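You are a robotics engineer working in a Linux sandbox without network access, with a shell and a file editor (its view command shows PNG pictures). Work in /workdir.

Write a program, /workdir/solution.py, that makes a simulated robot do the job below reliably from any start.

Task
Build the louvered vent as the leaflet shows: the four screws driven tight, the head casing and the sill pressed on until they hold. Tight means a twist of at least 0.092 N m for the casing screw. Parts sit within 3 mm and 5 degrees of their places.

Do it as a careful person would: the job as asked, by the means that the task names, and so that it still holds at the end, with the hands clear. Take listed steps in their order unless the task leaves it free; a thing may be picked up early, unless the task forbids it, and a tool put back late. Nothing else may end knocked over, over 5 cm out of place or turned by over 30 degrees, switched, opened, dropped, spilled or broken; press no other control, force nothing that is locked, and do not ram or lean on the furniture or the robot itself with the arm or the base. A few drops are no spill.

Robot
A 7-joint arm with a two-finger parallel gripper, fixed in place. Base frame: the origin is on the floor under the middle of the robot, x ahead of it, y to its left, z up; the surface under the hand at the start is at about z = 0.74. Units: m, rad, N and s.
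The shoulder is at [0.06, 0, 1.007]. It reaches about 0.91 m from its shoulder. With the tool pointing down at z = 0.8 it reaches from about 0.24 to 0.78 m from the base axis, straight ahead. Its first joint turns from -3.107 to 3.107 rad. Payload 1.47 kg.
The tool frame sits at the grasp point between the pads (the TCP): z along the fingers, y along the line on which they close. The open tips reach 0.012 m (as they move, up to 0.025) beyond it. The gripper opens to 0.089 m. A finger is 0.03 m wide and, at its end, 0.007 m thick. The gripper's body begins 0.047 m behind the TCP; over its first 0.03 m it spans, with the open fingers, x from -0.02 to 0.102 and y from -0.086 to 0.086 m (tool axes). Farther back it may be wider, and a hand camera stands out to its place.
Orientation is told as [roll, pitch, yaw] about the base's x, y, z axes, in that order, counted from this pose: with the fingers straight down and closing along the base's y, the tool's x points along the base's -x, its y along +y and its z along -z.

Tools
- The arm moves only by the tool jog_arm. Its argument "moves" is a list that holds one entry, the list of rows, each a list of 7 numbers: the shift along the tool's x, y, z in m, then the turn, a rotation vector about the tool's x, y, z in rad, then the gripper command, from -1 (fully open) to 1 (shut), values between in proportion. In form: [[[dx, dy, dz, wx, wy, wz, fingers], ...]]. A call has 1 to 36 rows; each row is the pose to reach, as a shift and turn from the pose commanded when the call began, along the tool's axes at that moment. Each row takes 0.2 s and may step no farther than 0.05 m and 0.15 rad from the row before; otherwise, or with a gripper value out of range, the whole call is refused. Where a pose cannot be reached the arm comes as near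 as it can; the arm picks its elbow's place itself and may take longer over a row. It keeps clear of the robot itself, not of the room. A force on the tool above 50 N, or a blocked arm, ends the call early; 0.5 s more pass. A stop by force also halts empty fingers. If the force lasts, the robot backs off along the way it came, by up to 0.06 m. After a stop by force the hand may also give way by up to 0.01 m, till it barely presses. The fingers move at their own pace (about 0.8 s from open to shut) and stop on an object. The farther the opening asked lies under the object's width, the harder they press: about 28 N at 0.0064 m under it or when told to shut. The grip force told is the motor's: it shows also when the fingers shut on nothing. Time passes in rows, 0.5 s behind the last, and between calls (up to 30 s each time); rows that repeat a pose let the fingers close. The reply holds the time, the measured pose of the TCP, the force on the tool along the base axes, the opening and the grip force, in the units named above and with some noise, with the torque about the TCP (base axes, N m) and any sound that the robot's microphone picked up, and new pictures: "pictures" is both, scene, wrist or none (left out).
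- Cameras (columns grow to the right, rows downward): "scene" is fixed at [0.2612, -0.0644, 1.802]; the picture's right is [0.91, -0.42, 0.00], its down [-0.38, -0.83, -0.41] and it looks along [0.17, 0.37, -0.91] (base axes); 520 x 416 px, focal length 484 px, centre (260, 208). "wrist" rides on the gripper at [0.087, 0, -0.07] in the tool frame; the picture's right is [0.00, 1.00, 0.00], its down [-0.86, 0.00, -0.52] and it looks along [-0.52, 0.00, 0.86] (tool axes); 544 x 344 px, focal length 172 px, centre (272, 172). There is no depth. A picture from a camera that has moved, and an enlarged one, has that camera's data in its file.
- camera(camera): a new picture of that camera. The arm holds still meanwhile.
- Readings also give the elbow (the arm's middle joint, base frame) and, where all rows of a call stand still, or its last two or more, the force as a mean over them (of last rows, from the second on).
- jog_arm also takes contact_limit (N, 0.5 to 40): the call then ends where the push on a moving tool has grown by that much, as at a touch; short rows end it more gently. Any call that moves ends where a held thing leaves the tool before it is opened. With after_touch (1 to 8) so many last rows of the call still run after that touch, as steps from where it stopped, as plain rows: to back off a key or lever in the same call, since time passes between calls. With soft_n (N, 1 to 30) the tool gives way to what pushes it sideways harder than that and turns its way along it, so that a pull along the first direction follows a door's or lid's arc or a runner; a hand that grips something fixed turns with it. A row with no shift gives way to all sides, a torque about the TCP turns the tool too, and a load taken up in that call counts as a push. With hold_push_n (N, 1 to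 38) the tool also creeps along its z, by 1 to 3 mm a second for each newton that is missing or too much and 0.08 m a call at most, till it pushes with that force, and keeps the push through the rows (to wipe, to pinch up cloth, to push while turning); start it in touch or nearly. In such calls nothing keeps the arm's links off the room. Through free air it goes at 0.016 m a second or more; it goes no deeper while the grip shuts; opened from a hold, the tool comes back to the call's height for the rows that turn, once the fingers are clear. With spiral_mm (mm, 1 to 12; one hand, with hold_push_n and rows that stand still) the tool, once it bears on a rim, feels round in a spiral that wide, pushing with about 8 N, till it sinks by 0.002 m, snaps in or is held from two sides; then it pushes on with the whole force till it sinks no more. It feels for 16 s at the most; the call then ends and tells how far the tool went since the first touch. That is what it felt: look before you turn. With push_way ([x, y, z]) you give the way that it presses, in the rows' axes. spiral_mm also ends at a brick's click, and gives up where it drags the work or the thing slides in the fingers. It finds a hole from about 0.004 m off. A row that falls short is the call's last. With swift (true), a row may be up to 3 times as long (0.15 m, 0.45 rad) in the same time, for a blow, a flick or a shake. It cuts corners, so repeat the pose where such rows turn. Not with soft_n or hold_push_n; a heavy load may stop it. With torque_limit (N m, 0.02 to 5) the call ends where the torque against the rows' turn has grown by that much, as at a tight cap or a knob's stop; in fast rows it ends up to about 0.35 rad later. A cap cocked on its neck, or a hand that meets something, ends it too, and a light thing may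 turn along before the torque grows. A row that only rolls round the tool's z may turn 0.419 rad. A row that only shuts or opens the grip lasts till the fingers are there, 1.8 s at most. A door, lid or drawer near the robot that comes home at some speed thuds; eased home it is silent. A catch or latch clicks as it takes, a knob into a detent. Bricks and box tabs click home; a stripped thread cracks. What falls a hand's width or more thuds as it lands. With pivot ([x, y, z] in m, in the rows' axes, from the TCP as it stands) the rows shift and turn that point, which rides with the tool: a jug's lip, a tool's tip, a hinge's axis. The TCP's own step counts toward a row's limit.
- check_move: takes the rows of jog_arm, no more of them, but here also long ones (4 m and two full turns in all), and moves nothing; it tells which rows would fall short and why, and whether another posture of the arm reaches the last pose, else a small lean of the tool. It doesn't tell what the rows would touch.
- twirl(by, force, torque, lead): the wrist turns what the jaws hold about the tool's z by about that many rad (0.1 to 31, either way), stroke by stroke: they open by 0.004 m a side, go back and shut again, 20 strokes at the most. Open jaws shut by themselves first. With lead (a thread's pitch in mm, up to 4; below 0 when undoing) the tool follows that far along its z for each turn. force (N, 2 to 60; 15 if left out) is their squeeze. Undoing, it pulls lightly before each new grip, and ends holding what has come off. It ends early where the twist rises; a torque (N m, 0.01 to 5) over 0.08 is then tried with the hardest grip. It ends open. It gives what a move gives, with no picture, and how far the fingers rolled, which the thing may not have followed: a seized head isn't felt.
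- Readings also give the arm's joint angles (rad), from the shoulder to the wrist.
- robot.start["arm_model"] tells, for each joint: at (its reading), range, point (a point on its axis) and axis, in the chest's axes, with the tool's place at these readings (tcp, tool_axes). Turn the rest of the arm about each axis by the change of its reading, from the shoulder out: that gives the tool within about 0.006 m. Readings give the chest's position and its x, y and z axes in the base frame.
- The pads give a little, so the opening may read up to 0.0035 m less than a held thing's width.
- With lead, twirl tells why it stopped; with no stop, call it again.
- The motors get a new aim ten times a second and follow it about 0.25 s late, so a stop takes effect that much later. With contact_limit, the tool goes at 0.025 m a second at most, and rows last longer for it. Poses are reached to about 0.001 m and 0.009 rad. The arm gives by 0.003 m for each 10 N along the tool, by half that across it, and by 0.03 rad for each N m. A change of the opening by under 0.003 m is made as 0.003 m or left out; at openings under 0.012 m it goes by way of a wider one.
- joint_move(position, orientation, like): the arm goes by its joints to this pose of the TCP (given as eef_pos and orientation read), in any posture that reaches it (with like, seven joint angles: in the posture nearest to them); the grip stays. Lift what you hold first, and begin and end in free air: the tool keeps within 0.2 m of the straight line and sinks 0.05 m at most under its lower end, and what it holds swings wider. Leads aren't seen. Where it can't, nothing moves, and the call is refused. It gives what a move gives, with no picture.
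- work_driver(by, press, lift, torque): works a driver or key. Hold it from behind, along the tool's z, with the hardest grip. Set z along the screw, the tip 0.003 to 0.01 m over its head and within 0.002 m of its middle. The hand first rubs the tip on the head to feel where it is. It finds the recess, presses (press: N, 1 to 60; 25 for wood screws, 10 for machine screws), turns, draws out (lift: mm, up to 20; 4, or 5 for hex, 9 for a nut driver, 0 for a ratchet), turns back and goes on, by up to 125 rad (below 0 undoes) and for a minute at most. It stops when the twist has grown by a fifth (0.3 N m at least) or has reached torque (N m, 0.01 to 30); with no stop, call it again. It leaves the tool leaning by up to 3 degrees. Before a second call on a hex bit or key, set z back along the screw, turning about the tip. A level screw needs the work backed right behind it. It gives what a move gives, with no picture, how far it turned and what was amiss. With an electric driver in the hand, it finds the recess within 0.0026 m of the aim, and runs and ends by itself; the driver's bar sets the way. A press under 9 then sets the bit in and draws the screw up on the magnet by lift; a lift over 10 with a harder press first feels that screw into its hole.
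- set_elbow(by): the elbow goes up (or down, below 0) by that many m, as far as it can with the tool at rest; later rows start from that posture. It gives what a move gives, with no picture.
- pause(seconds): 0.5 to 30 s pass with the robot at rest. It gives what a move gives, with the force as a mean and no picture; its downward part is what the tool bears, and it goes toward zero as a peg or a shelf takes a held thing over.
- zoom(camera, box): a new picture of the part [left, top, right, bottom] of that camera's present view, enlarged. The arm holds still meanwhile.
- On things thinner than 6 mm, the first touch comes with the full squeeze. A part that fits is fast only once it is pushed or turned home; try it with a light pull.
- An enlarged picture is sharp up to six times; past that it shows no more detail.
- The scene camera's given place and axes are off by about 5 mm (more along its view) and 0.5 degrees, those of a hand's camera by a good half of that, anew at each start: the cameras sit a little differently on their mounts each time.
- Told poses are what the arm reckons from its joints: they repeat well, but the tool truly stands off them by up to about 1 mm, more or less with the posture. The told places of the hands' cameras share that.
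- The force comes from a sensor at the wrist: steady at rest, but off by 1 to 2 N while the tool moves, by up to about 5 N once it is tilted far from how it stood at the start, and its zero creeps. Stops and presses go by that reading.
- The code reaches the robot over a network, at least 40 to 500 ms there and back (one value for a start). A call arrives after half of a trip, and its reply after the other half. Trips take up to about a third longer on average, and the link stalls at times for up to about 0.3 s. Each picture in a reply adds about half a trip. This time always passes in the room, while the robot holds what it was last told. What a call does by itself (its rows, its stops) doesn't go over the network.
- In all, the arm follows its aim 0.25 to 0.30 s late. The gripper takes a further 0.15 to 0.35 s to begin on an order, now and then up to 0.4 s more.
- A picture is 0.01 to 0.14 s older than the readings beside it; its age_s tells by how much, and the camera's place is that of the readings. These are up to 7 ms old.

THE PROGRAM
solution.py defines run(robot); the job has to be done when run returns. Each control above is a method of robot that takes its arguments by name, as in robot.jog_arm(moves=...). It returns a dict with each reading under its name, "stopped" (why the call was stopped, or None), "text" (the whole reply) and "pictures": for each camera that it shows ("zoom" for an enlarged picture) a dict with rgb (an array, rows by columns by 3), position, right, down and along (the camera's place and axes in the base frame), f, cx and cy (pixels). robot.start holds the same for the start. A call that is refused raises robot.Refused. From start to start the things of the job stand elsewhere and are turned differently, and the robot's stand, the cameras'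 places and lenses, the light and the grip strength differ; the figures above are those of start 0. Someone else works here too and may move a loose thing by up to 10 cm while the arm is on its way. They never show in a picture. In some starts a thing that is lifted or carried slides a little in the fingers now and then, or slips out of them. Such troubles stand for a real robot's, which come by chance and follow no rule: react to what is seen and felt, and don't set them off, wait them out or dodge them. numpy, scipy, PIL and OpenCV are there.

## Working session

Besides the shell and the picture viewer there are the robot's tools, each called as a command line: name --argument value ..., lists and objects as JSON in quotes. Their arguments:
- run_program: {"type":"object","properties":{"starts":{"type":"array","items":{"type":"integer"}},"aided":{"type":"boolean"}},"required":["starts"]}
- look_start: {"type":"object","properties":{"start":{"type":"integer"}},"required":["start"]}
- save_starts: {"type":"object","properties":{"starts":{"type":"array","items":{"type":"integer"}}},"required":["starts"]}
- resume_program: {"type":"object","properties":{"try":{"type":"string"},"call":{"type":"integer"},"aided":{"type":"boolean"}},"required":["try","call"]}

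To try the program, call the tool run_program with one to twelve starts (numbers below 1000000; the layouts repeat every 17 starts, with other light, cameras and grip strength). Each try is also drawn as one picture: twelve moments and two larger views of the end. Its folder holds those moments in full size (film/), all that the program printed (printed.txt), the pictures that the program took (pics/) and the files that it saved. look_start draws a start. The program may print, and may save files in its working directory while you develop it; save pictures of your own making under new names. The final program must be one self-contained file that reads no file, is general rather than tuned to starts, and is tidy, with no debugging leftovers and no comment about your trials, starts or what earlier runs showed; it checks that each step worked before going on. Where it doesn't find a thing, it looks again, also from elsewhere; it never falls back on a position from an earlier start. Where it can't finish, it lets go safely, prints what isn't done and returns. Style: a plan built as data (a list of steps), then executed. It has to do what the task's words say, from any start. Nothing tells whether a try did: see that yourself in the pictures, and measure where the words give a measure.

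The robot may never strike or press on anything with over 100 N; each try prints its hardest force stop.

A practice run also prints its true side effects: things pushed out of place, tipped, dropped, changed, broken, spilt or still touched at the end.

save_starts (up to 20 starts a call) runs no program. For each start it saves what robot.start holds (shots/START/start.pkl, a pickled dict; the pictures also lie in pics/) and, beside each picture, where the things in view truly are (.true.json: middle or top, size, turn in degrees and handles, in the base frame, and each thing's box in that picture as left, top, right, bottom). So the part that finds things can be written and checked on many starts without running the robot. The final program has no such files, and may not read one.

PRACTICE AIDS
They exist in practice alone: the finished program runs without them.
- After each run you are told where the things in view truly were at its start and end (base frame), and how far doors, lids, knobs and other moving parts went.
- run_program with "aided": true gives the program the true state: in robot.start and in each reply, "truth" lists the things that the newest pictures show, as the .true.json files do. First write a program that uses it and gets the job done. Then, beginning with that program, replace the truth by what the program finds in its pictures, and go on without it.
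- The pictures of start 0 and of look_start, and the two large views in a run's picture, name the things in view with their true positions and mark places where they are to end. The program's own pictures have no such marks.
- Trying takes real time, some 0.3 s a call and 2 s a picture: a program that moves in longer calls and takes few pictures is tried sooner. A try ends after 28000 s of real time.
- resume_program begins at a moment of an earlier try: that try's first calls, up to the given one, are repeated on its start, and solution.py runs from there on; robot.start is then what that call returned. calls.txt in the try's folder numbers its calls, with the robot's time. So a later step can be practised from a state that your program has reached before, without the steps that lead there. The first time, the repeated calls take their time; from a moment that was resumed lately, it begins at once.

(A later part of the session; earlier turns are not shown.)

```bash
cd /workdir/dev; sed -n 278,606p p5_job.py
```

```text
                if (np.any(self.room_for(body + share * shift, 0) < least)
                        or self.merit(grip + share * shift, gap, ["table"]) <= 0):
                    return -1.0
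            return 1.0 if self.bar_grip(part, pose + shift, places) else 0.1

        options = [(far + abs(np.cos(swing)) / 50, far * heading(pose.yaw + swing))
                   for swing in np.arange(8) * np.pi / 4 for far in (0.015, 0.03, 0.06)]
        shift = self.choose(options, f"shift the {part.name}", merit)
        note("   SLIDE", self.frame.R.T @ shift * 1000, pose.local(grip.p) * 1000, merit(shift))
        self.pinch_bar(part, pose, grip, gap)
        self.feel(self.arm.aim + shift, 5)
        self.leads[part].insert(0, self.on_table(self.arm.tool @ self.hold.p))
        self.let_go(gap)
        self.rise(0.045)

    def pinch_bar(self, part, pose, grip, gap):
        pose, grip = self.approach(part, pose, grip, gap)
        self.glide(grip + 0.035 * Z)
        if self.feel(grip) > 3 * MM or not self.shut_on(part, self.arm.tool.inv() @ pose, part.width, 4 * MM):
            self.tried.append(grip)
            self.rise(0.05)
            raise Trouble(f"the fingers missed the {part.name}")
        self.hold.p[1] = 0
        self.leads[part].pop(0)

    def onto_pegs(self, goal):
        """Lower the held part toward a pose of the tool, feeling round for its pegs. Tells whether it is on them."""
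        unloaded, rides = self.arm.force[2], BARS[self.part].rides
        short = self.feel(goal - 2 * MM * Z, step=2.5 * MM) - 2 * MM
        while short > 2.5 * MM and self.arm.force[2] < unloaded + 7:
            self.arm.move(self.arm.aim - 1.5 * MM * Z)
            self.check_hold()
            short = self.arm.tool.p[2] - goal.p[2]
        if 2.5 * MM < short < PEG_HEIGHT + 2.5 * MM:
            self.arm.bear_down(10, 3, spiral_mm=4)
            self.check_hold()
            short = self.arm.tool.p[2] - goal.p[2]
            note("   SPIRAL", short * 1000, self.frame.R.T @ (self.arm.tool.p - goal.p) * 1000)
        return short <= rides or self.arm.heard("snap")

    def seat(self, places):
        """Set the held part onto its pegs, in one of the poses that are right for it, and let go."""
        part = self.part
        place = self.best_seat(part, self.hold, places)
        if place is None:
            raise Trouble(f"no way to set down the {part.name}")
        self.travel(place @ self.hold.inv() + 0.04 * Z)
        self.arm.sounds.clear()
        for attempt, along in enumerate((0, 0, 4, -4)):
            if attempt == 1:
                self.gauge(place + PEG_HEIGHT * Z + 7 * MM * place.x)
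            goal = place @ self.hold.inv() + along * MM * place.x
            self.glide(goal + (12 * MM if attempt else PEG_HEIGHT + SLIDE) * Z)
            if self.onto_pegs(goal):
                self.let_go(part.width + 0.012)
                return self.arm.ease_off(0.045)
            self.arm.ease_off(0.015)
        self.rise(0.03)
        raise Trouble(f"the {part.name} does not go onto its pegs")

    # ---- slats

    def slot_pose(self, slot):
        return self.rack @ Pose((0, RACK_SLOTS[slot], SLAT_FOOT))

    def slat_pose(self, groove, depth):
        """The pose of a slat whose lower edge is a depth into a groove."""
        mouth = Pose((GROOVE_MOUTHS[groove], 0, FRAME_HEIGHT), axes_from(-DOWN_GROOVE, Y))
        return self.frame @ (mouth + depth * DOWN_GROOVE)

    def room_to_insert(self, grip, groove, depth):
        worth = 1.0
        for way in (depth, -0.045):
            if worth > 0:
                goal = self.slat_pose(groove, way) @ grip.held
                worth = min(worth, self.merit(goal, grip.width + 6 * MM, ["litter"], 2 * MM))
        return worth

    def target_for(self, grip):
        """The first empty groove to which a slat can be brought in a grip, and how deep; None if there is none."""
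        targets = [(groove, depth) for groove in self.grooves for depth in (24 * MM, 18 * MM)]
        return next((target for target in targets if self.room_to_insert(grip, *target) > 0.3), None)

    def grip_slat(self, pose, grip):
        """Shut the fingers on a slat, from a little way off."""
        goal = pose @ grip.hand
        if self.feel(goal) < 4 * MM:
            hold = self.arm.tool.inv() @ goal @ grip.held.inv()
            if self.shut_on(SLAT, hold, 0.975 * grip.width, 0.075 * grip.width + 2 * MM):
                self.hold.p[1] -= (self.hold @ SLAT.middle)[1]
                return True
        return False

    def take_slat(self):
        slot, groove = self.slots[0], self.grooves[0]
        self.target = groove, 24 * MM if 0 < groove < 8 else 18 * MM

        def merit(option):
            pose, grip = option
            worth = min(self.merit(pose @ grip.hand, grip.gap, [f"slat {slot}"], 1.5 * MM),
                        self.room_to_insert(grip, *self.target))
            return worth > 0 and worth * self.nearness(pose @ grip.hand, self.slat_pose(*self.target) @ grip.hand)

        options = [(grip.cost, (self.slot_pose(slot) @ flip, grip)) for grip in usual_grips() for flip in SLAT_FLIPS[:2]]
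        pose, grip = self.choose(options, "take a slat", merit)
        self.arm.set_gap(grip.gap)
        self.travel(pose @ grip.hand + 0.045 * Z)
        self.glide(pose @ grip.hand + 0.03 * Z)
        taken = self.grip_slat(pose, grip)
        self.room.drop(f"slat {self.slots.pop(0)}")
        self.rise(0.082)
        if not taken:
            self.astray[SLAT] = self.on_table(pose.p)
            raise Trouble("the fingers missed the slat")

    def retrieve_slat(self):
        """Find a slat that went astray and take it up, unless it sits in a pair of grooves."""
        slots = {slot: self.slot_pose(slot) for slot in range(9) if slot not in self.slots}
        grooves = [self.slat_pose(groove, depth) for groove in self.grooves for depth in (0.03, GROOVE_LENGTH)]
        for _ in range(4):
            found = self.find_astray(SLAT, ("slat", "frame's louver"), [*slots.values(), *grooves])
            for slot, pose in slots.items():
                if np.all(np.abs(pose.local(found @ SLAT.bulk) - SLAT.middle) < SLAT.half + 0.01) and self.tries % 3:
                    self.slots.insert(0, slot)
                    return self.take_slat()
            for groove in self.grooves:
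                spread = np.abs(self.slat_pose(groove, 0).local(found @ SLAT.bulk))
                if np.all(spread < (0.069, 0.0065, 0.07)) and self.tries % 3:
                    self.unpushed = groove
                    return None
            if len(self.tried) < 2 and self.take_stray_slat(found):
                return None
            self.tried.clear()
            self.drag_slat(found if found.y[2] > 0 else found @ SLAT_FLIPS[1])
        raise Trouble("the slat does not come to lie where it can be taken")

    def take_stray_slat(self, found):
        """Take a slat as it lies, if possible so that it can be put in at once. Tells whether there was a way."""
        def merit(option):
            pose, grip = option
            worth = self.untried(pose @ grip.hand) and self.room_to_take(pose @ grip.hand, grip.gap)
            return worth > 0 and worth * (1 if self.target_for(grip) else 0.4)

        with self.room.having("stray", found, SLAT.box):
            choice = best_of([(grip.cost / 2, (found @ flip, grip)) for grip in odd_grips() for flip in SLAT_FLIPS], merit)
            if choice is None:
                return False
            pose, grip = choice
            self.target, goal = self.target_for(grip), pose @ grip.hand
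            note("   GRIP", grip.cost, grip.gap, self.frame.R.T @ goal.z, grip.hand.p * 1000, self.target)
            self.arm.set_gap(grip.gap)
            self.travel(goal - 0.04 * goal.z)
        unloaded = self.arm.force
        self.tried.append(goal)
        if not self.grip_slat(pose, grip):
            self.glide(goal - 0.04 * goal.z)
            raise Trouble("the fingers missed the slat")
        self.draw_out(unloaded)
        self.tried.clear()
        return True

    def drag_slat(self, pose):
        """Slide a slat to where it lies more freely."""
        sides = pose @ (np.array([(x, 0, z) for x in range(-50, 51, 25) for z in (-9, 67)]) * MM)

        def freedom(shift):
            return np.mean([np.clip(min(self.room_for(side[None] + shift, 0, ["table"])) / 0.01, 0.1, 1)
                            for side in sides])

        shifts = [(0.1 * (0.3 - back), pose @ (SLAT.middle + SLAT.half * (Y - back * way)), far * pose.R @ way)
                  for way, far, back in product((X, -X, Z, -Z), (0.03, 0.055, 0.085), (0, 0.3))]
        self.drag(SLAT, pose, pose.y, shifts, freedom)

    def lay_slat_aside(self):
        """Lay the held slat flat on the rack, or across the slats in it, with an edge standing out for a new grip."""
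        across = len(self.slots) > 4
        bed = RACK_SLOTS[self.slots] if across else np.delete(RACK_SLOTS, self.slots)
        level, rim = (SLAT_FOOT + SLAT.height, 0.04) if across else (RACK_HEIGHT, 0.055)
        options = []
        for side, quarter, flip, share in product((1, -1), (1, 3), SLAT_FLIPS[:2], (0, 0.3, 0.5, 0.7, 1)):
            middle = self.rack @ (side * rim * (share == 0), bed.mean(), level)
            flat = Pose(R=turn(Z * (self.rack.yaw + quarter * np.pi / 2))) @ SLAT_LYING @ flip
            pose = Pose(R=turn(share * turn_between((flat @ self.hold.inv()).z, -Z))) @ flat
            options.append((share - np.linalg.norm(middle - self.frame.p), pose + middle - (pose @ SLAT.corners)[:, 2].min() * Z))
        gap = self.grip_gap + 0.012
        pose = self.choose(options, "lay the slat down",
                           lambda pose: self.merit(pose @ self.hold.inv() + 3 * MM * Z, gap, ["litter"], 2 * MM))
        self.lay_down(pose, gap)
        self.astray[SLAT] = self.on_table(pose @ SLAT.middle)

    def insert_slat(self):
        groove, depth = self.target
        self.travel(self.slat_pose(groove, -0.045) @ self.hold.inv())
        for offset in self.groove_offsets:
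            hand = Pose(np.r_[offset, 0] * MM) @ self.hold.inv()
            self.glide(self.slat_pose(groove, -SLIDE) @ hand)
            if self.feel(self.slat_pose(groove, depth) @ hand) < min(9 * MM, depth - 0.012):
                if SLAT not in self.astray:
                    self.groove_offsets = round_about(offset, self.groove_offsets)
                by_edges, self.unpushed = self.grip_gap > 0.03, groove
                self.let_go(self.grip_gap + 6 * MM)
                return self.glide(self.arm.aim - 0.035 * (self.arm.aim.z if by_edges else self.frame.R @ DOWN_GROOVE))
        self.glide(self.slat_pose(groove, -0.045) @ hand)
        self.target = None
        raise Trouble("the slat does not go into its grooves")

    def push_slat(self, groove, offset):
        """Push a slat down its grooves with shut fingers. Tells how far short of home it ended."""
        home = self.slat_pose(groove, GROOVE_LENGTH)
        options = []
        for (rank, lean), roll in product(enumerate(np.array([20, -20, 30, -30, 40, -40]) * DEG), (23, 35)):
            side = np.sign(lean)
            hand = grasp((offset, 0, SLAT.height), (lean < 0) * np.pi, lean, 0, -side * CORNER, -side * roll * DEG)
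            options.append((0.05 * rank + (roll - 23) / 40, home @ hand))
        goal = self.choose(options, "push the slat",
                           lambda pose: min(self.merit(pose + out * home.z, MM, ["frame"]) for out in (0, 0.055)))
        self.arm.set_gap(0)
        self.travel(goal + 0.055 * home.z)
        short = self.feel(goal - 5 * MM * home.z, 6) - 5 * MM
        self.glide(goal + 0.055 * home.z)
        return short

    def fit_slat(self):
        if self.unpushed is None and self.part is not SLAT:
            self.retrieve_slat() if SLAT in self.astray else self.take_slat()
        if self.part is SLAT and self.target is None:
            self.lay_slat_aside()
            self.retrieve_slat()
        if self.part is SLAT:
            if self.target is None:
                raise Trouble("the slat cannot be put in as it is held")
            self.insert_slat()
        groove = self.unpushed
        shorts = [self.push_slat(groove, 0)]
        if shorts[0] > 3 * MM:
            shorts = [self.push_slat(groove, offset) for offset in (0.035, -0.035, 0)]
        self.unpushed, home = None, self.slat_pose(groove, GROOVE_LENGTH)
        if np.abs(shorts).max() > 3 * MM:
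            self.astray[SLAT] = self.on_table(home @ SLAT.middle)
            raise Trouble("the slat is not home in its grooves")
        self.astray.pop(SLAT, None)
        self.grooves.remove(groove)
        self.room.put(f"frame's louver {groove}", home, SLAT.box)

    # ---- casings

    def fit_casing(self, v):
        places = [self.frame @ Pose.flat(0, v * MM, FRAME_HEIGHT, yaw) for yaw in (0, np.pi)]
        if self.part is not CASING:
            self.take_bar(CASING, places)
        self.seat(places)
        self.room.put(f"frame's casing {v}", self.frame, (-144, 144, v - 16, v + 16, 50, 63))

    def check_casing(self, v):
        """Measure a casing's two screw holes, which have to lie over the frame's."""
        for screw in np.flatnonzero(SCREW_HOLES[:, 1] * v > 0):
            place = self.frame @ (SCREW_HOLES[screw] + CASING.height * Z)
            self.look_down(place, 0.2, slant=0.15 * (self.tries % 4))
            view = self.eye.look(place)
            pixel = view.hole(place, 5.4 * MM, 4 * MM)
            if pixel is None or np.linalg.norm(view.at_height(pixel, place[2]) - place) > 3 * MM:
                raise Trouble("the casing's hole is not over the frame's")
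            self.holes[screw] = view.at_height(pixel, place[2])

    # ---- screws

    @staticmethod
    def screw_grip(pose):
        """The grip on a screw's head that leaves its shank free."""
        return grasp(pose.p, pose.yaw, SCREW_LEAN, SCREW.width, -CORNER)

    def pinch_screw(self, pose, grip, gap, leeway, skew=0.0):
        """Take a screw off the table. The jaws turn one that lies askew between them."""
        note('   PINCH', gap, skew / DEG, np.degrees(np.arccos(-grip.z[2])))
        pose, grip = self.approach(SCREW, pose, grip, gap)
        self.glide(grip + 10 * MM * Z)
        short = self.feel(grip - 3 * MM * Z, 2, 2 * MM) - 3 * MM
        self.arm.move(self.arm.aim + MM * Z)
        hold = self.arm.tool.inv() @ (Pose(pose.p + short * Z, turn(Z * skew) @ pose.R))
        if short > 3.5 * MM or not self.shut_on(SCREW, hold, SCREW.width, leeway):
            self.tried.append(grip)
            self.rise(0.04)
            raise Trouble("the fingers missed the screw")
        self.hold.p[1] = 0
        self.leads[SCREW].pop(0)
        self.rise(0.01)

    def head_merit(self, pose, gap=0.02):
        return self.untried(self.screw_grip(pose)) and self.merit(self.screw_grip(pose), gap, ["table"])

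    def take_screw(self):
        """Take a screw by its head; one that lies awkwardly is first shifted to where there is room."""
        for _ in range(5):
            pose = self.find(SCREW)
            for gap in (0.02, 0.015):
                if self.head_merit(pose, gap) > 0.3:
                    return self.pinch_screw(pose, self.screw_grip(pose), gap, 2.5 * MM)
            options = []
            for skew, way, lean, slack in product((0, 25, -25), (0, 180), (0, 20, -20, 40, 55), (11, 6)):
                across = abs(np.sin(skew * DEG))
                point, gap = pose @ (0.0115 * across * X), SCREW.width + slack * MM + 0.02 * across
                for edge in [-CORNER * np.sign(lean)] if lean else [0, -0.01, 0.01]:
                    grip = grasp(point, pose.yaw + (skew + way) * DEG, lean * DEG, SCREW.width, edge)
                    cost = 0.7 * across + abs(lean) / 250 + 5 * abs(edge) + 0.02 * (11 - slack)
                    options.append((cost, (grip, gap, skew * DEG)))
            choice = best_of(options, lambda option: self.untried(option[0]) and self.merit(*option[:2], ["table"]))
            if choice is None:
                self.sweep_screw(pose)
            else:
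                self.shift_screw(pose, *choice)
        raise Trouble("the screw does not come to lie where it can be taken")

    def room_to_lie(self, pose):
        """The merit of a pose on the table for a screw."""
        if not self.ground.bears(pose @ (2 * SCREW.bulk)):
            return -1.0
        return min(self.ground.clearance(pose @ SCREW.bulk, 0.008),
                   self.room.clearance(pose @ SCREW.bulk, 0.008, ["table", "litter"])) / 0.015

    def bed_for_screw(self, held, hold, gap):
        """A pose on the ground in view where a screw can be laid down and then be taken by its head, or None."""
        def merit(pose):
            worth = self.room_to_lie(pose)
            if worth > 0:
                worth = min(worth, self.merit(pose @ hold.inv(), gap, ["table"]))
            return min(worth, 2 * self.head_merit(pose) - 1.1) if worth > 0 else worth

        middle, options = self.on_table(self.ground.middle), []
        for dx, dy, yaw in product(*[np.linspace(-0.12, 0.12, 9)] * 2, np.arange(-6, 6) * np.pi / 6):
```

```bash
cd /workdir/dev; cat p1_core.py; cat p2_parts.py | grep -n -i -A6 "driver\|BIT"
```

```text
from collections import defaultdict, namedtuple
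from contextlib import contextmanager, suppress
from itertools import product

import cv2
import numpy as np
from scipy import ndimage
from scipy.optimize import least_squares
from scipy.spatial.transform import Rotation

X, Y, Z = np.eye(3)
MM = 0.001
DEG = np.pi / 180
TOOL_DOWN = np.diag([-1.0, 1.0, -1.0])


class Trouble(Exception):
    """A step could not be done."""


# ---------------------------------------------------------------- geometry

def unit(v):
    v = np.asarray(v, float)
    return v / np.linalg.norm(v)


def turn(vector):
    return cv2.Rodrigues(np.asarray(vector, float))[0]


def turn_of(R):
    return Rotation.from_matrix(R).as_rotvec()


def turn_between(a, b):
    """The rotation vector of the least turn that takes one unit vector to another."""
    axis = np.cross(a, b)
    sine = np.linalg.norm(axis)
    return axis * np.arctan2(sine, a @ b) / max(sine, 1e-12)


def heading(yaw):
    return np.array([np.cos(yaw), np.sin(yaw), 0.0])


def axes_from(z, x):
    """Axes whose z is given and whose x lies as near to x as it can."""
    z = unit(z)
    x = unit(x - z * (x @ z))
    return np.column_stack([x, np.cross(z, x), z])


class Pose:
    """A place and three axes (the columns of R)."""

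    def __init__(self, p=(0, 0, 0), R=np.eye(3)):
        self.p, self.R = np.array(p, float), np.array(R, float)

    @staticmethod
    def flat(x, y, z, yaw):
        return Pose((x, y, z), turn(Z * yaw))

    def __matmul__(self, other):
        if isinstance(other, Pose):
            return Pose(self.p + self.R @ other.p, self.R @ other.R)
        return self.p + np.asarray(other, float) @ self.R.T

    def __add__(self, shift):
        return Pose(self.p + shift, self.R)

    def __sub__(self, shift):
        return Pose(self.p - shift, self.R)

    def inv(self):
        return Pose(-self.R.T @ self.p, self.R.T)

    def local(self, points):
        return (np.asarray(points, float) - self.p) @ self.R

    def toward(self, other, share):
        spin = turn_of(self.R.T @ other.R)
        return Pose(self.p + share * (other.p - self.p), self.R @ turn(share * spin))

    def gap_to(self, other):
        """The distance and the angle between two poses."""
        return np.linalg.norm(other.p - self.p), np.linalg.norm(turn_of(self.R.T @ other.R))

    x = property(lambda self: self.R[:, 0])
    y = property(lambda self: self.R[:, 1])
    z = property(lambda self: self.R[:, 2])
    yaw = property(lambda self: np.arctan2(self.R[1, 0], self.R[0, 0]))


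# ---------------------------------------------------------------- the arm

class Kinematics:
    """The arm's joints, as robot.start tells them."""

    def __init__(self, start):
        model = start["arm_model"]
        chest = Pose(start["chest position"], np.array(start["chest axes"]).T)
        self.at = np.array(model["at"])
        self.low, self.high = np.array(model["range"]).T
        self.points = chest @ np.array(model["point"])
        self.axes = np.array([chest.R @ unit(a) for a in model["axis"]])
        tool_axes = Rotation.from_matrix(np.array(model["tool_axes"]).T).as_matrix()
        self.tool = chest @ Pose(model["tcp"], tool_axes)
        self.shoulder = self.points[1]

    def outward(self, point):
        """The yaw of the way from the shoulder to a point."""
        return np.arctan2(point[1] - self.shoulder[1], point[0] - self.shoulder[0])

    def forward(self, q):
        """The tool's pose, and a point and the axis of each joint."""
        R, t = np.eye(3), np.zeros(3)
        points, axes = np.empty((7, 3)), np.empty((7, 3))
        for i in range(7):
            points[i], axes[i] = R @ self.points[i] + t, R @ self.axes[i]
            step = turn(self.axes[i] * (q[i] - self.at[i]))
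            t = t + R @ (self.points[i] - step @ self.points[i])
            R = R @ step
        return Pose(t, R) @ self.tool, points, axes

    def solve(self, pose, q, rounds=40):
        """Joint angles near q for a pose, the elbow up; None if there are none."""
        q = np.array(q, float)
        free = [0, 1, 3, 4, 5, 6]
        q[2] = 0.0
        for _ in range(rounds):
            tool, points, axes = self.forward(q)
            miss = np.r_[pose.p - tool.p, 0.3 * cv2.Rodrigues(pose.R @ tool.R.T)[0].ravel()]
            if np.linalg.norm(miss) < 1e-4:
                q[6] = (q[6] + np.pi) % (2 * np.pi) - np.pi
                return q
            J = np.r_[np.cross(axes, tool.p - points).T, 0.3 * axes.T][:, free]
            step = np.linalg.solve(J.T @ J + 2e-5 * np.eye(6), J.T @ miss)
            q[free] += step * min(1.0, 0.5 / np.abs(step).max())
            q[3] = max(q[3], 0.42)
        return None

    def posture(self, pose):
        """The joint angles of the arm's usual posture at a pose, or None."""
        wrist = pose.p - 0.25 * pose.z
        if np.linalg.norm(wrist - self.shoulder) > 0.73:
            return None
        q = np.array([self.outward(wrist), 0.5, 0.0, 1.5, 0.0, 1.1, 0.0])
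        tool = self.forward(q)[0]
        q[6] = np.arctan2(pose.x @ tool.y, pose.x @ tool.x)
        return self.solve(pose, q)

    def ease(self, q):
        """How far a posture is from the arm's limits, in rad; below 0 it is out of reach."""
        if q is None:
            return -1.0
        return min((q - self.low).min(), (self.high - q).min(), q[3] - 0.55, (self.high[3] - q[3]) / 2,
                   q[5] - 0.15, 1.9 - abs(q[4]))


class Arm:
    """Moves the tool by poses in the base frame."""

    OPEN = 0.089

    def __init__(self, robot):
        self.robot = robot
        self.model = Kinematics(robot.start)
        self.fingers, self.sounds = -1.0, []
        self._read(robot.start)
        self.aim, self.readings = self.tool, 1

    def _read(self, reply):
        self.reply = reply
        R = Rotation.from_euler("xyz", reply["orientation"]).as_matrix() @ TOOL_DOWN
        self.tool = Pose(reply["eef_pos"], R)
        self.q = np.array(reply["joint angles"])
        self.force = np.array(reply["force"])
        self.moment = np.array(reply["moment"])
        self.gap = reply["finger_gap"]
        self.sounds += [line for line in reply.get("text", "").splitlines() if line.startswith("heard")]

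    def _jog(self, poses, **options):
        """One call. Rows count from the commanded pose, which is tracked in self.aim."""
        rows = []
        for pose in poses:
            step = self.aim.inv() @ pose
            rows.append([*map(float, step.p), *map(float, turn_of(step.R)), self.fingers])
        before = self.aim
        self._read(self.robot.jog_arm(moves=[rows], **options))
        distance, angle = self.tool.gap_to(poses[-1])
        yielding = "hold_push_n" in options or "soft_n" in options
        if self.reply["stopped"] and not yielding and "contact_limit" in options:
            way = poses[-1].p - before.p
            share = (self.tool.p - before.p) @ way / max(way @ way, 1e-12)
            self.aim = before.toward(poses[-1], np.clip(share, 0, 1))
            self.readings = min(self.readings, 4)
        elif self.reply["stopped"] or yielding or distance > 0.008 or angle > 0.06:
            self.aim, self.readings = self.tool, 1
        else:
            self.aim = poses[-1]
        return self.reply["stopped"]

    def follow(self, poses, step=0.045, spin=0.14, hold=0, **options):
        """Go through the poses on straight lines. Tells why the arm was stopped, or None."""
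        rows, last = [], self.aim
        for pose in poses:
            distance, angle = last.gap_to(pose)
            count = max(1, int(np.ceil(max(distance / step, angle / spin) - 1e-6)))
            rows += [last.toward(pose, (k + 1) / count) for k in range(count)]
            last = pose
        rows += [last] * hold
        while rows:
            count, spun = 1, 0.0
            while count < min(36, len(rows)) and spun < 2.5:
                spun += rows[count - 1].gap_to(rows[count])[1]
                count += 1
            stopped = self._jog(rows[:count], **options)
            if stopped or self.aim.gap_to(rows[count - 1])[0] > 1e-4:
                return stopped or "fell short"
            rows = rows[count:]
        return None

    def move(self, pose, **options):
        return self.follow([pose], **options)

    def glide(self, poses, **options):
        """A move through free air, whose end also refines the tracked command."""
        stopped = self.follow(poses, **options)
        if stopped:
            raise Trouble(f"the arm was stopped on its way: {stopped}")
        self.readings = min(self.readings + 1, 8)
        self.aim = self.aim.toward(self.tool, 1 / self.readings)

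    def unwinding(self):
        """The postures by which the arm regains its usual one; none if it has not drifted from it."""
        usual = self.model.posture(self.aim)
        if usual is None or np.abs(self.q - usual).max() < 0.6:
            return []
        return np.linspace(self.q, usual, 12)

    def unwind(self):
        orientation = Rotation.from_matrix(self.aim.R @ TOOL_DOWN).as_euler("xyz")
        with suppress(self.robot.Refused):
            self._read(self.robot.joint_move(position=self.aim.p.tolist(), orientation=orientation.tolist(),
                                             like=self.model.posture(self.aim).tolist()))
            self.aim, self.readings = self.tool, 1

    def set_gap(self, gap):
        self.fingers = float(np.clip(1 - 2 * gap / self.OPEN, -1, 1))
        self._jog([self.aim])
        return self.gap

    def rest(self, seconds=0.5):
        self._read(self.robot.pause(seconds=seconds))
        return self.force

    def heard(self, sound):
        """Whether a sound was heard since self.sounds was last cleared."""
        return any(sound in line for line in self.sounds)

    def bear_down(self, force, rows, **options):
        self.move(self.aim, hold=rows, hold_push_n=force, push_way=(self.aim.R.T @ -Z).tolist(), **options)

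    def ease_off(self, height, **options):
        """Rise from a push, in which the command lay deeper than the tool."""
        self.move(self.aim + height * Z, **options)
        self.aim, self.readings = self.tool, 1

    def raised(self, pose, height):
        """A pose lifted to a height, and drawn in toward the shoulder as far as the reach demands."""
        inward = unit((self.model.shoulder - pose.p) * (1, 1, 0))
        for draw in np.arange(0, 0.2, 0.02):
            raised = pose + max(0, height - pose.p[2]) * Z + draw * inward
            if raised.gap_to(pose)[0] < 1e-6 or self.model.ease(self.model.posture(raised)) > 0.05:
                return raised
        return pose + max(0, height - pose.p[2]) * Z

    def routes(self, start, goal, height, level):
        """The ways from above one pose to above another: by the joints, or straight with the load kept level."""
        first, last = self.raised(start, height), self.raised(goal, height)
        q0, q1 = self.model.posture(first), self.model.posture(last)
        if q0 is None or q1 is None:
            return
        if start is self.aim:
            q0[6] += 2 * np.pi * np.round((self.q[6] - q0[6]) / (2 * np.pi))
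        distance = first.gap_to(last)[0]
        if not level:
            count = max(1, int(np.abs(q1 - q0).max() / 0.1), int(distance / 0.04))
            yield [first, *(self.model.forward(q0 + (q1 - q0) * k / count)[0] for k in range(1, count)), last]
            return
        change = last.R @ first.R.T
        tilt = turn_between(change[2], Z)
        nearest = Pose(R=change @ turn(-tilt)).yaw
        for twist in (nearest, nearest - np.copysign(2 * np.pi, nearest)):
            count = max(1, int(np.hypot(twist, np.linalg.norm(tilt)) / 0.11), int(distance / 0.025))
            way = [Pose(first.p + share * (last.p - first.p), turn(share * twist * Z) @ turn(share * tilt) @ first.R)
                   for share in np.linspace(0, 1, count + 1)]
            postures = [q0] + [self.model.posture(pose) for pose in way[1:]]
            if all(self.model.ease(q) > 0 for q in postures[1:-1]) and np.abs(np.diff(postures, axis=0)).max() < 0.5:
                yield way


def finger_reach(gap):
    """How far the fingertips reach beyond the TCP."""
    return (25 - 13 * (gap / Arm.OPEN) ** 2.5) * MM


def hand_blocks(gap):
    """The corners of the two fingers and of the palm, in the tool's axes."""
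    finger = np.array([(x * MM, gap / 2 + y * MM, finger_reach(gap) - back * MM)
                       for x in (-16, 16) for y, back in ((0, 0), (8, 0), (0, 60), (22, 60))])
    palm = np.array([(x, y, z) for x in (-28, 30) for y in (-75, 75) for z in (-45, -90)]) * MM
    return finger, finger * (1, -1, 1), palm


def hand_spheres(gap):
    """The hand as spheres in the tool's axes: rows of x, y, z and radius."""
    inner, tip, knuckle = gap / MM / 2, finger_reach(gap) / MM, 48 + 26 * gap / Arm.OPEN
    half = [(x, inner + 3.5, tip - back, 3.5) for x in (-12.5, -6, 0, 6, 12.5) for back in (3.5, 12, 22)]
    half += [(x, inner + 9, tip - back, 4) for x in (-4, 4) for back in (10, 17, 25, 34)]
    half += [(x, y, z, radius) for x in (-7, 7) for y, z, radius in (
        (inner + 8, tip - 48, 9), ((inner + 8 + knuckle) / 2, -36, 11), (knuckle, -45, 12), (knuckle, -62, 12))]
    half += [(x, y, z, 14) for x in (-14, 16) for y in (12, 38) for z in (-59, -80)]
    half += [(-42, 8, -94, 14), (-42, 8, -121, 14), (0, 13, -110, 40), (0, 13, -145, 40), (0, 0, -190, 50),
             (0, 0, -247, 65), (55, 0, -100, 18), (91, 0, -84, 23), (91, 0, -102, 23)]
    return np.r_[half, np.array(half) * (1, -1, 1, 1)] * MM


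def grasp(point, yaw, lean, width, edge=0.0, roll=0.0):
    """The tool's pose that has the fingertips at a point: their middle, or a place along their edge.

    The camera points toward the yaw; a lean above 0 raises it, about the line on which the jaws close.
    """
    R = turn(heading(yaw) * roll) @ axes_from(-Z, heading(yaw)) @ turn(Y * lean)
    return Pose(np.asarray(point) + 3 * MM * Z - R @ (edge, 0, finger_reach(width) - 3 * MM), R)
96:DRIVER_FOOT = 7 * MM
97-STAND_HEIGHT = 70 * MM
98-CROSS = [rectangle(-6, 6, -1.2, 1.2), rectangle(-1.2, 1.2, -6, 6)]
99:HAND_DRIVER_FACES = [("not blue", 197, CROSS, 4)]
100:BIT_SIDE = np.array([(0, 0.5), (3.8, 3.1), (9, 3.2)]) * MM
101-
102-FRAME = Part("frame", (330, 164, 50), [("pine", upright(rectangle(-165, 165, -82, 82), 50))], [
103-    ("pine", 50, [rectangle(-165, 165, -82, -64), rectangle(-165, 165, 64, 82),
104-                  rectangle(-165, -147, -82, 82), rectangle(147, 165, -82, 82)], 14)])
105-SLAT = Part("slat", (131, 7, 58), [
106-    ("slat", np.r_[lengthwise(rectangle(-3.5, 3.5, 7, 51), -65.5, 65.5),
--
133:DRIVER = Part("driver", (42, 42, 220), [("orange", rounded_box(21, 6.5, 112.7, 220))],
134-              [("not orange", 227, CROSS, 6), ("orange", 227, [rectangle(-18, 18, -18, 18)], 14)])
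135:DRIVER_BOX = (-22, 22, -22, 22, 60, 221)
```

```bash
cd /workdir/dev; cat dv.sh v.sh; ls /workdir; ls /workdir/tries 2>/dev/null | tail -20; ./dv.sh 061_start42 "== drive screw 2" 70
```

```text
#!/bin/bash
# dv.sh RUN FROM N
sed -n "/$2/,\$p" /workdir/runs/$1/log.txt | grep -vE "UNWIND|search|fit " | sed -E "s/ +/ /g; s/stopped in row [0-9]+: //; s/jog_arm //; s/'//g; s/\[ /[/g; s/ \]/]/g; s/\. / /g; s/\.\]/]/g; s/ q \[.*//; s/(\.[0-9][0-9][0-9][0-9])[0-9]+/\1/g; s/stop: //; s/ \[\] F/ F/; s/contact_limit/cl/; s/hold_push_n/hp/" | cut -c1-${W:-120} | head -${3:-40}
#!/bin/bash
# v.sh RUN [from-pattern] [lines]: compact view of a run's log
f=$(ls -d /workdir/runs/$1* | awk '{print length, $0}' | sort -n | head -1 | cut -d' ' -f2)/log.txt
sed -n "/${2:-==}/,\$p" $f | sed -E "s/ +/ /g; s/stopped in row [0-9]+: //; s/jog_arm //; s/'//g; s/\[ /[/g; s/ \]/]/g; s/\. / /g; s/\.\]/]/g; s/ q \[.*//" | grep -v "${X:-contact_limit}" | cut -c1-${W:-130} | head -${3:-60}
dev
dev_bak1
dev_bak2
dev_bak3
pics
runs
shots
solution.py
start0
[471] == drive screw 2 t 848.6
[474] {cl: 3} touch F [-0.5, -0.4, -1.6] M [0.12, -0.08, 0.06] gap 0.042 z 0.9981
[474] feel short 3.5 tcp [60.8 72.9 258.5]
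[476] BIT 0.6442 [1.4 -0.6 -0] [0.8 0.9 195.5] [True]
[479] {cl: 3} touch F [-0.5, -0.6, -1.6] M [0.09, -0.06, 0.05] gap 0.042 z 1.0103
[479] feel short 8.2 tcp [105.5 72.6 270.7]
[479] drive [0 0 0] 0.0121
[480] {hp: 8} F [-1.9, -0.5, 4.1] M [0.13, 0.24, 0.07] gap 0.042 z 1.0089
[481] {hp: 10} F [-2.0, -0.4, 5.0] M [0.12, 0.23, 0.08] gap 0.042 z 1.0055
[482] {hp: 10} F [-2.1, -0.5, 5.2] M [0.09, 0.22, 0.08] gap 0.042 z 1.0018
[483] {hp: 10} [heard: click] F [-1.0, -0.9, 6.8] M [0.02, 0.22, 0.68] gap 0.042 z 0.999
[488] FOLLOW fell short
[488] == drive screw 3 t 876.1
[489] {} [heard: click] F [-0.4, -0.7, -2.8] M [0.12, -0.07, 0.04] gap 0.042 z 1.0445
[491] {cl: 3} touch F [-0.4, -0.5, -1.8] M [0.14, -0.09, 0.05] gap 0.042 z 0.998
[491] feel short 3.9 tcp [-60.6 -74.4 258.4]
[493] BIT 0.2758 [-6.8 4.6 0] [0.8 0.9 195.4] [True]
[496] feel short -0.8 tcp [-105.6 -74.8 261.6]
[496] drive [0 0 0] 0.0031
[497] PRINT drive screw 3: the screw is not tight
[501] {cl: 3} touch F [-0.5, -0.1, -2.0] M [0.12, -0.09, 0.06] gap 0.042 z 0.998
[501] feel short 4.0 tcp [-55.2 -74.5 258.4]
[503] BIT 0.2913 [-6.9 3.9 -0] [0.8 0.9 195.4] [True]
[506] feel short -0.0 tcp [-105.5 -74.7 262.4]
[506] drive [0 0 0] 0.0039
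[509] feel short 0.5 tcp [-105.1 -72.3 262.9]
[509] drive [0 0 0] 0.0044
[512] feel short -0.7 tcp [-107.8 -74.6 261.7]
[512] drive [0 0 0] 0.0032
[515] feel short 0.1 tcp [-105.7 -77.1 262.5]
[515] drive [-0 0 0] 0.0040
[518] feel short 0.5 tcp [-103.1 -74.7 262.9]
[518] drive [-0 -0 0] 0.0044
[519] PRINT drive screw 3: the screw is not tight
[523] {cl: 3} touch F [-0.3, -0.3, -2.2] M [0.06, -0.12, 0.06] gap 0.042 z 0.998
[523] feel short 4.0 tcp [-50.2 -74.7 258.4]
[525] BIT 0.3394 [-7.7 3.9 -0] [0.8 0.9 195.4] [True]
[528] feel short -0.1 tcp [-105.7 -74.3 262.3]
[528] drive [0 0 0] 0.0039
[529] {hp: 8} F [-0.6, -0.3, 4.5] M [-0.08, 0.0, 0.06] gap 0.042 z 0.9982
[530] {hp: 10} F [-2.9, -0.1, 7.2] M [-0.08, 0.45, -0.01] gap 0.042 z 0.9979
[531] {hp: 10} F [-2.8, -0.1, 7.0] M [-0.06, 0.41, 0.0] gap 0.042 z 0.9981
[532] {hp: 10} F [-1.8, -0.1, 6.3] M [-0.12, 0.25, 0.01] gap 0.042 z 0.9981
[537] feel short -0.5 tcp [-105.6 -72.6 261.9]
[537] drive [0 0 0] 0.0035
[538] {hp: 8} F [-0.7, -0.4, 4.2] M [-0.02, -0.04, 0.07] gap 0.042 z 0.9981
[539] {hp: 10} F [-2.9, -0.7, 5.4] M [0.0, 0.32, 0.02] gap 0.042 z 0.998
[540] {hp: 10} F [-2.8, -0.3, 6.8] M [-0.09, 0.41, 0.0] gap 0.042 z 0.9979
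[541] {hp: 10} F [-3.0, -0.4, 7.4] M [-0.09, 0.5, -0.02] gap 0.042 z 0.9979
[546] feel short 0.3 tcp [-107.8 -74.7 262.7]
[546] drive [0 0 0] 0.0042
[547] {hp: 8} F [-0.7, -0.7, 5.0] M [-0.01, 0.01, 0.06] gap 0.042 z 0.9979
[548] {hp: 10} F [-2.9, -0.3, 7.0] M [0.0, 0.44, -0.01] gap 0.042 z 0.998
[549] {hp: 10} F [-2.8, -0.2, 7.0] M [-0.01, 0.46, -0.02] gap 0.042 z 0.998
[550] {hp: 10} F [-1.0, -0.7, 4.9] M [-0.03, 0.05, 0.05] gap 0.042 z 0.998
[555] feel short -0.3 tcp [-105.5 -77.3 262.1]
[555] drive [-0 0 0] 0.0036
[556] {hp: 8} F [-1.3, -0.5, 5.9] M [-0.01, 0.1, 0.04] gap 0.042 z 0.9979
[557] {hp: 10} F [-3.0, -0.3, 6.9] M [0.01, 0.42, 0.0] gap 0.042 z 0.9979
[558] {hp: 10} F [-3.0, -0.2, 6.8] M [0.03, 0.42, 0.0] gap 0.042 z 0.9979
[559] {hp: 10} F [-2.8, 0.0, 6.9] M [0.02, 0.38, 0.01] gap 0.042 z 0.9979
[564] feel short -0.5 tcp [-103.7 -75.1 261.9]
[564] drive [-0 -0 0] 0.0035
[565] {hp: 8} F [-1.0, -0.6, 4.5] M [-0.04, -0.02, 0.08] gap 0.042 z 0.998
[566] {hp: 10} F [-3.0, -0.4, 6.8] M [-0.01, 0.41, 0.01] gap 0.042 z 0.9979
[567] {hp: 10} F [-3.1, -0.4, 6.7] M [-0.02, 0.4, 0.01] gap 0.042 z 0.9978
[568] {hp: 10} F [-3.1, -0.5, 6.8] M [-0.01, 0.42, 0.0] gap 0.042 z 0.9979
[571] PRINT drive screw 3: the screw is not tight
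[575] {cl: 3} touch F [-0.8, -0.9, -1.9] M [0.2, -0.1, 0.07] gap 0.042 z 0.998
[575] feel short 4.0 tcp [-45.3 -74.5 258.4]
```

```bash
cd /workdir/dev; cat wrap.py; cat off.py | head -120
```

```text
# ======== debug wrapper (not part of the final program)
import pickle, time, copyreg, os
np.set_printoptions(precision=1, suppress=True, linewidth=200)
LOG=[]; TXT=[]; STATE={}
def note(*a):
    TXT.append(f'[{Proxy.n}] '+' '.join(str(x) for x in a))
_print=print
def print(*a):
    if 'job' in STATE: SAVED[f'@{Proxy.n}']=(Proxy.n,flat_state(STATE['job']))
    note('PRINT',*a); _print(f'[{Proxy.n}]',*a)
class Proxy:
    n=0; last=None; truth=None
    def __init__(s,r): s._r=r; s.start=r.start; s.Refused=r.Refused
    def __getattr__(s,name):
        f=getattr(s._r,name)
        def call(**k):
            r=f(**k); Proxy.n+=1; Proxy.last=r
            if name in('zoom','camera'): Proxy.truth=r.get('truth')
            else:
                heard=[l for l in r['text'].split('\n') if l.startswith('heard')]
                if r.get('stopped') or heard or 'hold_push_n' in k or STATE.get('verbose'): note('   ',name,{a:b for a,b in k.items() if a not in('moves','push_way')},'stop:',(r.get('stopped') or '').replace('the force on the tool changed by as much as was asked; the commanded pose now lies on the row\'s line, as far along as the tool got','touch'),heard,'F',r.get('force'),'M',r.get('moment'),'gap',r.get('finger_gap'),'z',r['eef_pos'][2])
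            return r
        return call
def PP(p): return (p.p,p.R)
def vinfo(v): return dict(n=v.n,cam=PP(v.camera),told=PP(v.told),table=v.table_,hand=v.hand_,truth=v.truth)
_vi=View.__init__
def vi(s,picture,correction,table,hand=()):
    _vi(s,picture,correction,table,hand); s.n=Proxy.n; s.table_=table; s.hand_=hand; s.truth=Proxy.truth
    LOG.append(dict(kind='view',step=STATE.get('what'),**vinfo(s)))
View.__init__=vi
def uv(p):
    j=STATE['job']; return ((j.frame.local(p) if j.frame else p)*1000)
_fit=View.fit
def fit(s,part,pose,play,reach):
    out,share=_fit(s,part,pose,play,reach); d=pose.inv()@out
    note('   fit',part.name,'share %.2f'%share,'at',uv(out.p),'d',d.p*1000,np.degrees(turn_of(d.R)))
    LOG.append(dict(kind='fit',step=STATE.get('what'),part=part.name,pose=PP(pose),out=PP(out),play=play,reach=reach,share=share,held=STATE['job'].part is part,**vinfo(s)))
    return out,share
View.fit=fit
_search=View.search
def search(s,faces,middle,span,step,count=1,spacing=0.03):
    r=_search(s,faces,middle,span,step,count,spacing)
    note('   search',faces[0][0],[('%.2f'%a,*np.round(uv(p.p)[:2]).astype(int).tolist()) for a,p in r])
    LOG.append(dict(kind='search',step=STATE.get('what'),faces=faces,middle=middle,span=span,stepsize=step,found=[(a,PP(p)) for a,p in r],**vinfo(s)))
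    return r
View.search=search
_hole=View.hole
def hole(s,place,diameter,reach):
    r=_hole(s,place,diameter,reach)
    note('   hole',None if r is None else uv(s.at_height(r,place[2])))
    LOG.append(dict(kind='hole',step=STATE.get('what'),place=place,diameter=diameter,reach=reach,pixel=r,**vinfo(s)))
    return r
View.hole=hole
_cal=Eye.calibrate
def cal(s,*a):
    r=_cal(s,*a); note('   cal',s.correction.p*1000,np.degrees(turn_of(s.correction.R))*10,'frame',r[0].p*1000,'%.2f'%np.degrees(r[0].yaw),'miss %.2f'%(r[1]*1000)); return r
Eye.calibrate=cal
_follow=Arm.follow
def follow(s,poses,*a,**k):
    r=_follow(s,poses,*a,**k)
    if r and 'contact_limit' not in k and 'hold_push_n' not in k:
        note('   FOLLOW',r,'q',np.round(s.q*100),'want',np.round(s.model.posture(poses[-1])*100) if s.model.posture(poses[-1]) is not None else None,'off',s.tool.gap_to(poses[-1]),s.reply['text'][:200].replace('\n',' | '))
    return r
Arm.follow=follow
_unwind=Arm.unwind
def unwind(s):
    q=s.q; t=s.reply.get('t'); _unwind(s); note('   UNWIND',q,s.q,'took',s.reply['t']-(t or 0))
Arm.unwind=unwind
_feel=Worker.feel
def feel(s,goal,*a,**k):
    r=_feel(s,goal,*a,**k); note('   feel short %.1f'%(r*1000),'tcp',uv(s.arm.tool.p),'q',s.arm.q); return r
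Worker.feel=feel
_shut=Worker.shut_on
def shut(s,part,*a):
    r=_shut(s,part,*a); note('   shut',part.name,r,'%.1f'%(s.arm.gap*1000),'tool z',np.round(s.frame.R.T@s.arm.tool.z*100)); return r
Worker.shut_on=shut
def held_truth(s,tag):
    LOG.append(dict(kind='held',tag=tag,n=Proxy.n,part=s.part.name,tool=PP(s.arm.tool),hold=PP(s.hold),step=STATE.get('what'),gap=s.arm.gap))
    pose=s.arm.tool@s.hold; c=pose@((s.part.bulk.min(0)+s.part.bulk.max(0))/2)
    ts=[t for t in Proxy.truth or [] if s.part.name.split()[-1].replace('screw','casing screw') in t['name'] and 'centre' in t]
    if ts:
        t=min(ts,key=lambda t:np.linalg.norm(c-t['centre']))
        if np.linalg.norm(c-t['centre'])<0.06: note('   TRUTH',tag,s.part.name,'d(tool)',s.arm.tool.R.T@(t['centre']-c)*1000,'tilt',t.get('tilt'),'exp %.0f'%np.degrees(np.arccos(min(1,pose.z[2]))),'dyaw %.0f'%((t['yaw']-np.degrees(pose.yaw)+45)%90-45),'gap %.1f'%(s.arm.gap*1000))
_travel=Worker.travel
def travel(s,goal):
    _travel(s,goal)
    if s.part and AIDED(): s.eye.look(s.arm.tool@s.hold@s.part.corners,0.02); held_truth(s,'refit')
Worker.travel=travel
def AIDED(): return 'truth' in STATE['robot'].start
_shut2=Worker.shut_on
def shut2(s,part,*a):
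    r=_shut2(s,part,*a)
    if r and AIDED(): s.eye.look(s.arm.tool@s.hold@part.corners,6*MM); held_truth(s,'shut')
    return r
Worker.shut_on=shut2
PARTS={k:v for k,v in list(globals().items()) if isinstance(v,Part)}
class Pk(pickle.Pickler):
    def persistent_id(s,o):
        for k,v in PARTS.items():
            if o is v: return k
        if isinstance(o,Proxy): return 'robot'
        if isinstance(o,type) and o.__name__ in globals() and o.__module__==Pose.__module__: return o.__name__
        if isinstance(o,View): return 'none'
class Un(pickle.Unpickler):
    def persistent_load(s,k): return STATE['robot'] if k=='robot' else None if k=='none' else globals()[k]
def flat_state(o):
    if isinstance(o,Part): return ('#part',[k for k,v in PARTS.items() if v is o][0])
    if isinstance(o,Proxy): return ('#robot',)
    if isinstance(o,View): return None
    if type(o).__name__ in ('Pose','Arm','Eye','Room','Job','Kinematics'):
        return ('#obj',type(o).__name__,{k:flat_state(v) for k,v in o.__dict__.items() if not(type(o).__name__=='Eye' and k=='arm') and k!='reply'})
    if isinstance(o,defaultdict): return ('#dd',[(flat_state(k),flat_state(v)) for k,v in o.items()])
    if type(o).__name__=='Ground': return None
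    if isinstance(o,dict): return ('#dict',[(flat_state(k),flat_state(v)) for k,v in o.items()])
    if isinstance(o,list): return [flat_state(v) for v in o]
    if isinstance(o,tuple): return ('#tuple',[flat_state(v) for v in o])
    return o
def unflat(o):
    if isinstance(o,list): return [unflat(v) for v in o]
    if isinstance(o,tuple):
        if o[0]=='#part': return PARTS[o[1]]
        if o[0]=='#robot': return STATE['robot']
        if o[0]=='#dd': return defaultdict(list,{unflat(k):unflat(v) for k,v in o[1]})
        if o[0]=='#dict': return {unflat(k):unflat(v) for k,v in o[1]}
        if o[0]=='#tuple': return tuple(unflat(v) for v in o[1])
        x=object.__new__(globals()[o[1]]); x.__dict__.update({k:unflat(v) for k,v in o[2].items()}); return x
    return o
SAVED={}
_carry=carry_out
def carry_out(job,step):
    STATE['job']=job; STATE['what']=step[0]
    SAVED[step[0]]=(Proxy.n,flat_state(job))
    note('==',step[0],'t',job.arm.reply.get('t'))
    if step[0]==STOP: return False
    return _carry(job,step)
_run=run
def run(robot):
    global PLAN,Job
    robot=STATE['robot']=Proxy(robot)
    if RESUME:
        what,n,state=pickle.loads(RESUME); Proxy.n=n
        job=unflat(state); job.eye.arm=job.arm; job.arm.reply={'text':''}; job.arm.__dict__.setdefault('sounds',[])
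        PLAN=PLAN[[s[0] for s in PLAN].index(what):]
        cls=Job; job.room.put('frame',job.frame,*FRAME_BOXES)
        for k,v in EXTRA.items(): job.__dict__.setdefault(k,v)
        cls.__new__=lambda c,*a:job; cls.__init__=lambda s,*a:None
    try: _run(robot)
    except SystemExit: print('exit')
    finally:
        open('log.txt','w').write('\n'.join(TXT)+'\n'); pickle.dump((LOG,SAVED),open('log.pkl','wb'))
EXTRA={'astray':{},'tried':[],'driver_yaw':None}
__name__='x'; exec(open('/workdir/dev/lg.py').read())
from data import load
import pickle
def offline(i):
    T,p,R,am=load(i,'T'); T=list(T.values())
    start=pickle.load(open(glob.glob(f'/workdir/shots/{i}/start.pkl')[0],'rb'))
    class Rb: pass
    rb=Rb(); rb.start=start
    j=Job(rb); j.frame=Pose(p,R); j.T=T
    j.eye.calibrate=lambda s,f:(f,0); j.settle_frame()
    j.rack=j.frame@Pose.flat(-0.3,-0.065,0,0); j.room.put("rack", j.rack, *RACK_BOXES); [j.room.put(f"slat {s}", j.slot_pose(s), SLAT.box) for s in range(9)]
    D=[t for t in T if 'electric' in t['name']]
    j.D=D
    return j
if len(sys.argv)>1 and sys.argv[1]=='show':
    for i in range(17):
        j=offline(i); print(i,[(np.round(j.frame.local(t['centre'])*1000),round((t['yaw']-np.degrees(j.frame.yaw))%360)) for t in j.T if 'driver' in t['name']],j.frame.local(j.arm.model.shoulder)*1000)
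DRV={0:(262,97,21),3:(238,60,0),14:(260,42,0)}
def with_driver(i):
    j=offline(i)
    if j.D:
        t=j.D[0]; yaw=np.radians(t['yaw']); c=np.array(t['centre'])+0.003*heading(yaw)
    else:
        u,v,a=DRV[i]; c=j.frame@(u*MM,v*MM,0); yaw=j.frame.yaw+a*DEG
    j.driver=Pose.flat(c[0],c[1],j.table+DRIVER_FOOT,yaw); foot=j.on_table(c); stand=Pose.flat(*foot,yaw)
    j.room.put("stand", stand, (-55, 139, -35, 35, 0, 70)); j.room.put("hand driver", stand@Pose((0.081,0,0)), (-18, 18, -18, 18, 0, 198))
    j.room.put("driver", j.driver, (-22, 22, -22, 22, 60, 221)); j.room.drop("unseen")
    return j
```

```bash
cd /workdir/dev; S=1 python3 lg.py 4 061_start42 476 493 503 525; sed -n '/def point/,/^    def /p' p3_vision.py; grep -n "\[48[3-9]\]" /workdir/runs/061_start42/log.txt | cut -c1-420; cat /workdir/runs/061_start42/calls.txt | sed -n '483,492p' | cut -c1-250
```

```text
    def point(self, side, place, reach):
        """The tip of an upright pointed bar on the level of a place, and how clearly it shows.

        side: the bar's outline as it shows on that level, by length from the tip and half width.
        """
        step, way = 0.2 * MM, unit((place - self.camera.p) * (1, 1, 0))
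        half = int(side.max() / step) + 1
        ticks = np.arange(-int(reach / step) - half, int(reach / step) + half + 1) * step
        points = place + ticks[:, None, None] * way + ticks[None, :, None] * np.cross(Z, way)
        flat = np.exp(self.sample(self.tones[..., 2], self.project(points), cv2.BORDER_REPLICATE))
        slope = np.clip(np.gradient(flat, axis=1) / (0.05 * np.percentile(flat, 80)), -1, 1)
        scores = []
        for sign, start in product((1, -1), range(len(side) - 1)):
            line = np.zeros((2 * half + 1, 2 * half + 1), np.float32)
            cv2.line(line, *np.int32(side[start:start + 2, ::-1] * (sign, 1) / step + half + 0.5), 1, 2)
            scores.append(cv2.filter2D(sign * slope, -1, line / line.sum()))
        score = (np.mean(scores, 0) + np.min(scores, 0))[half:-half, half:-half] / 2
        return points[half:-half, half:-half][np.unravel_index(score.argmax(), score.shape)], score.max()


def fit_outline(views, part, pose, play, reach):
    """Fit a part's outline, found within reach (m). play: how far it may be off in each of six ways.

    The outline may show a little swollen or shrunk. Gives the pose, and the share that was found
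    of those stretches of the outline that tell the worst seen way.
    """
    play = np.array(play, float)
    free = np.flatnonzero(play)
    amounts, start = np.zeros(len(free) + 1), pose

    def posed(amounts):
279:[483]     jog_arm {'hold_push_n': 10} stop:  ['heard: click'] F [-1.0, -0.9, 6.8] M [0.02, 0.22, 0.68] gap 0.042 z 0.999
280:[488]    FOLLOW fell short q [  25.   26.   -6.  169.  -50.   94. -195.] want [  20.   25.    0.  168.  -53.   95. -195.] off (np.float64(0.009912294002903787), np.float64(0.019032840544189144)) t: 876.1 | eef_pos: [0.6777, 0.0454, 1.0222] | orientation: [-0.002, -0.517, -0.751] | force: [-2.7, 1.5, -9.8] | moment: [0.44, 0.23, 0.24] | finger_gap: 0.042 | finger_force: 27.3 | joint angles: [0.248, 0.257, -
281:[488] == drive screw 3 t 876.1
282:[489]     jog_arm {} stop:  ['heard: click'] F [-0.4, -0.7, -2.8] M [0.12, -0.07, 0.04] gap 0.042 z 1.0445
483 870.8 s jog_arm
484 871.7 s jog_arm
485 872.5 s jog_arm
486 873.4 s jog_arm
487 874.3 s jog_arm
488 876.1 s jog_arm
489 878.9 s jog_arm
490 879.8 s jog_arm
491 882.4 s jog_arm
492 883.2 s jog_arm
```

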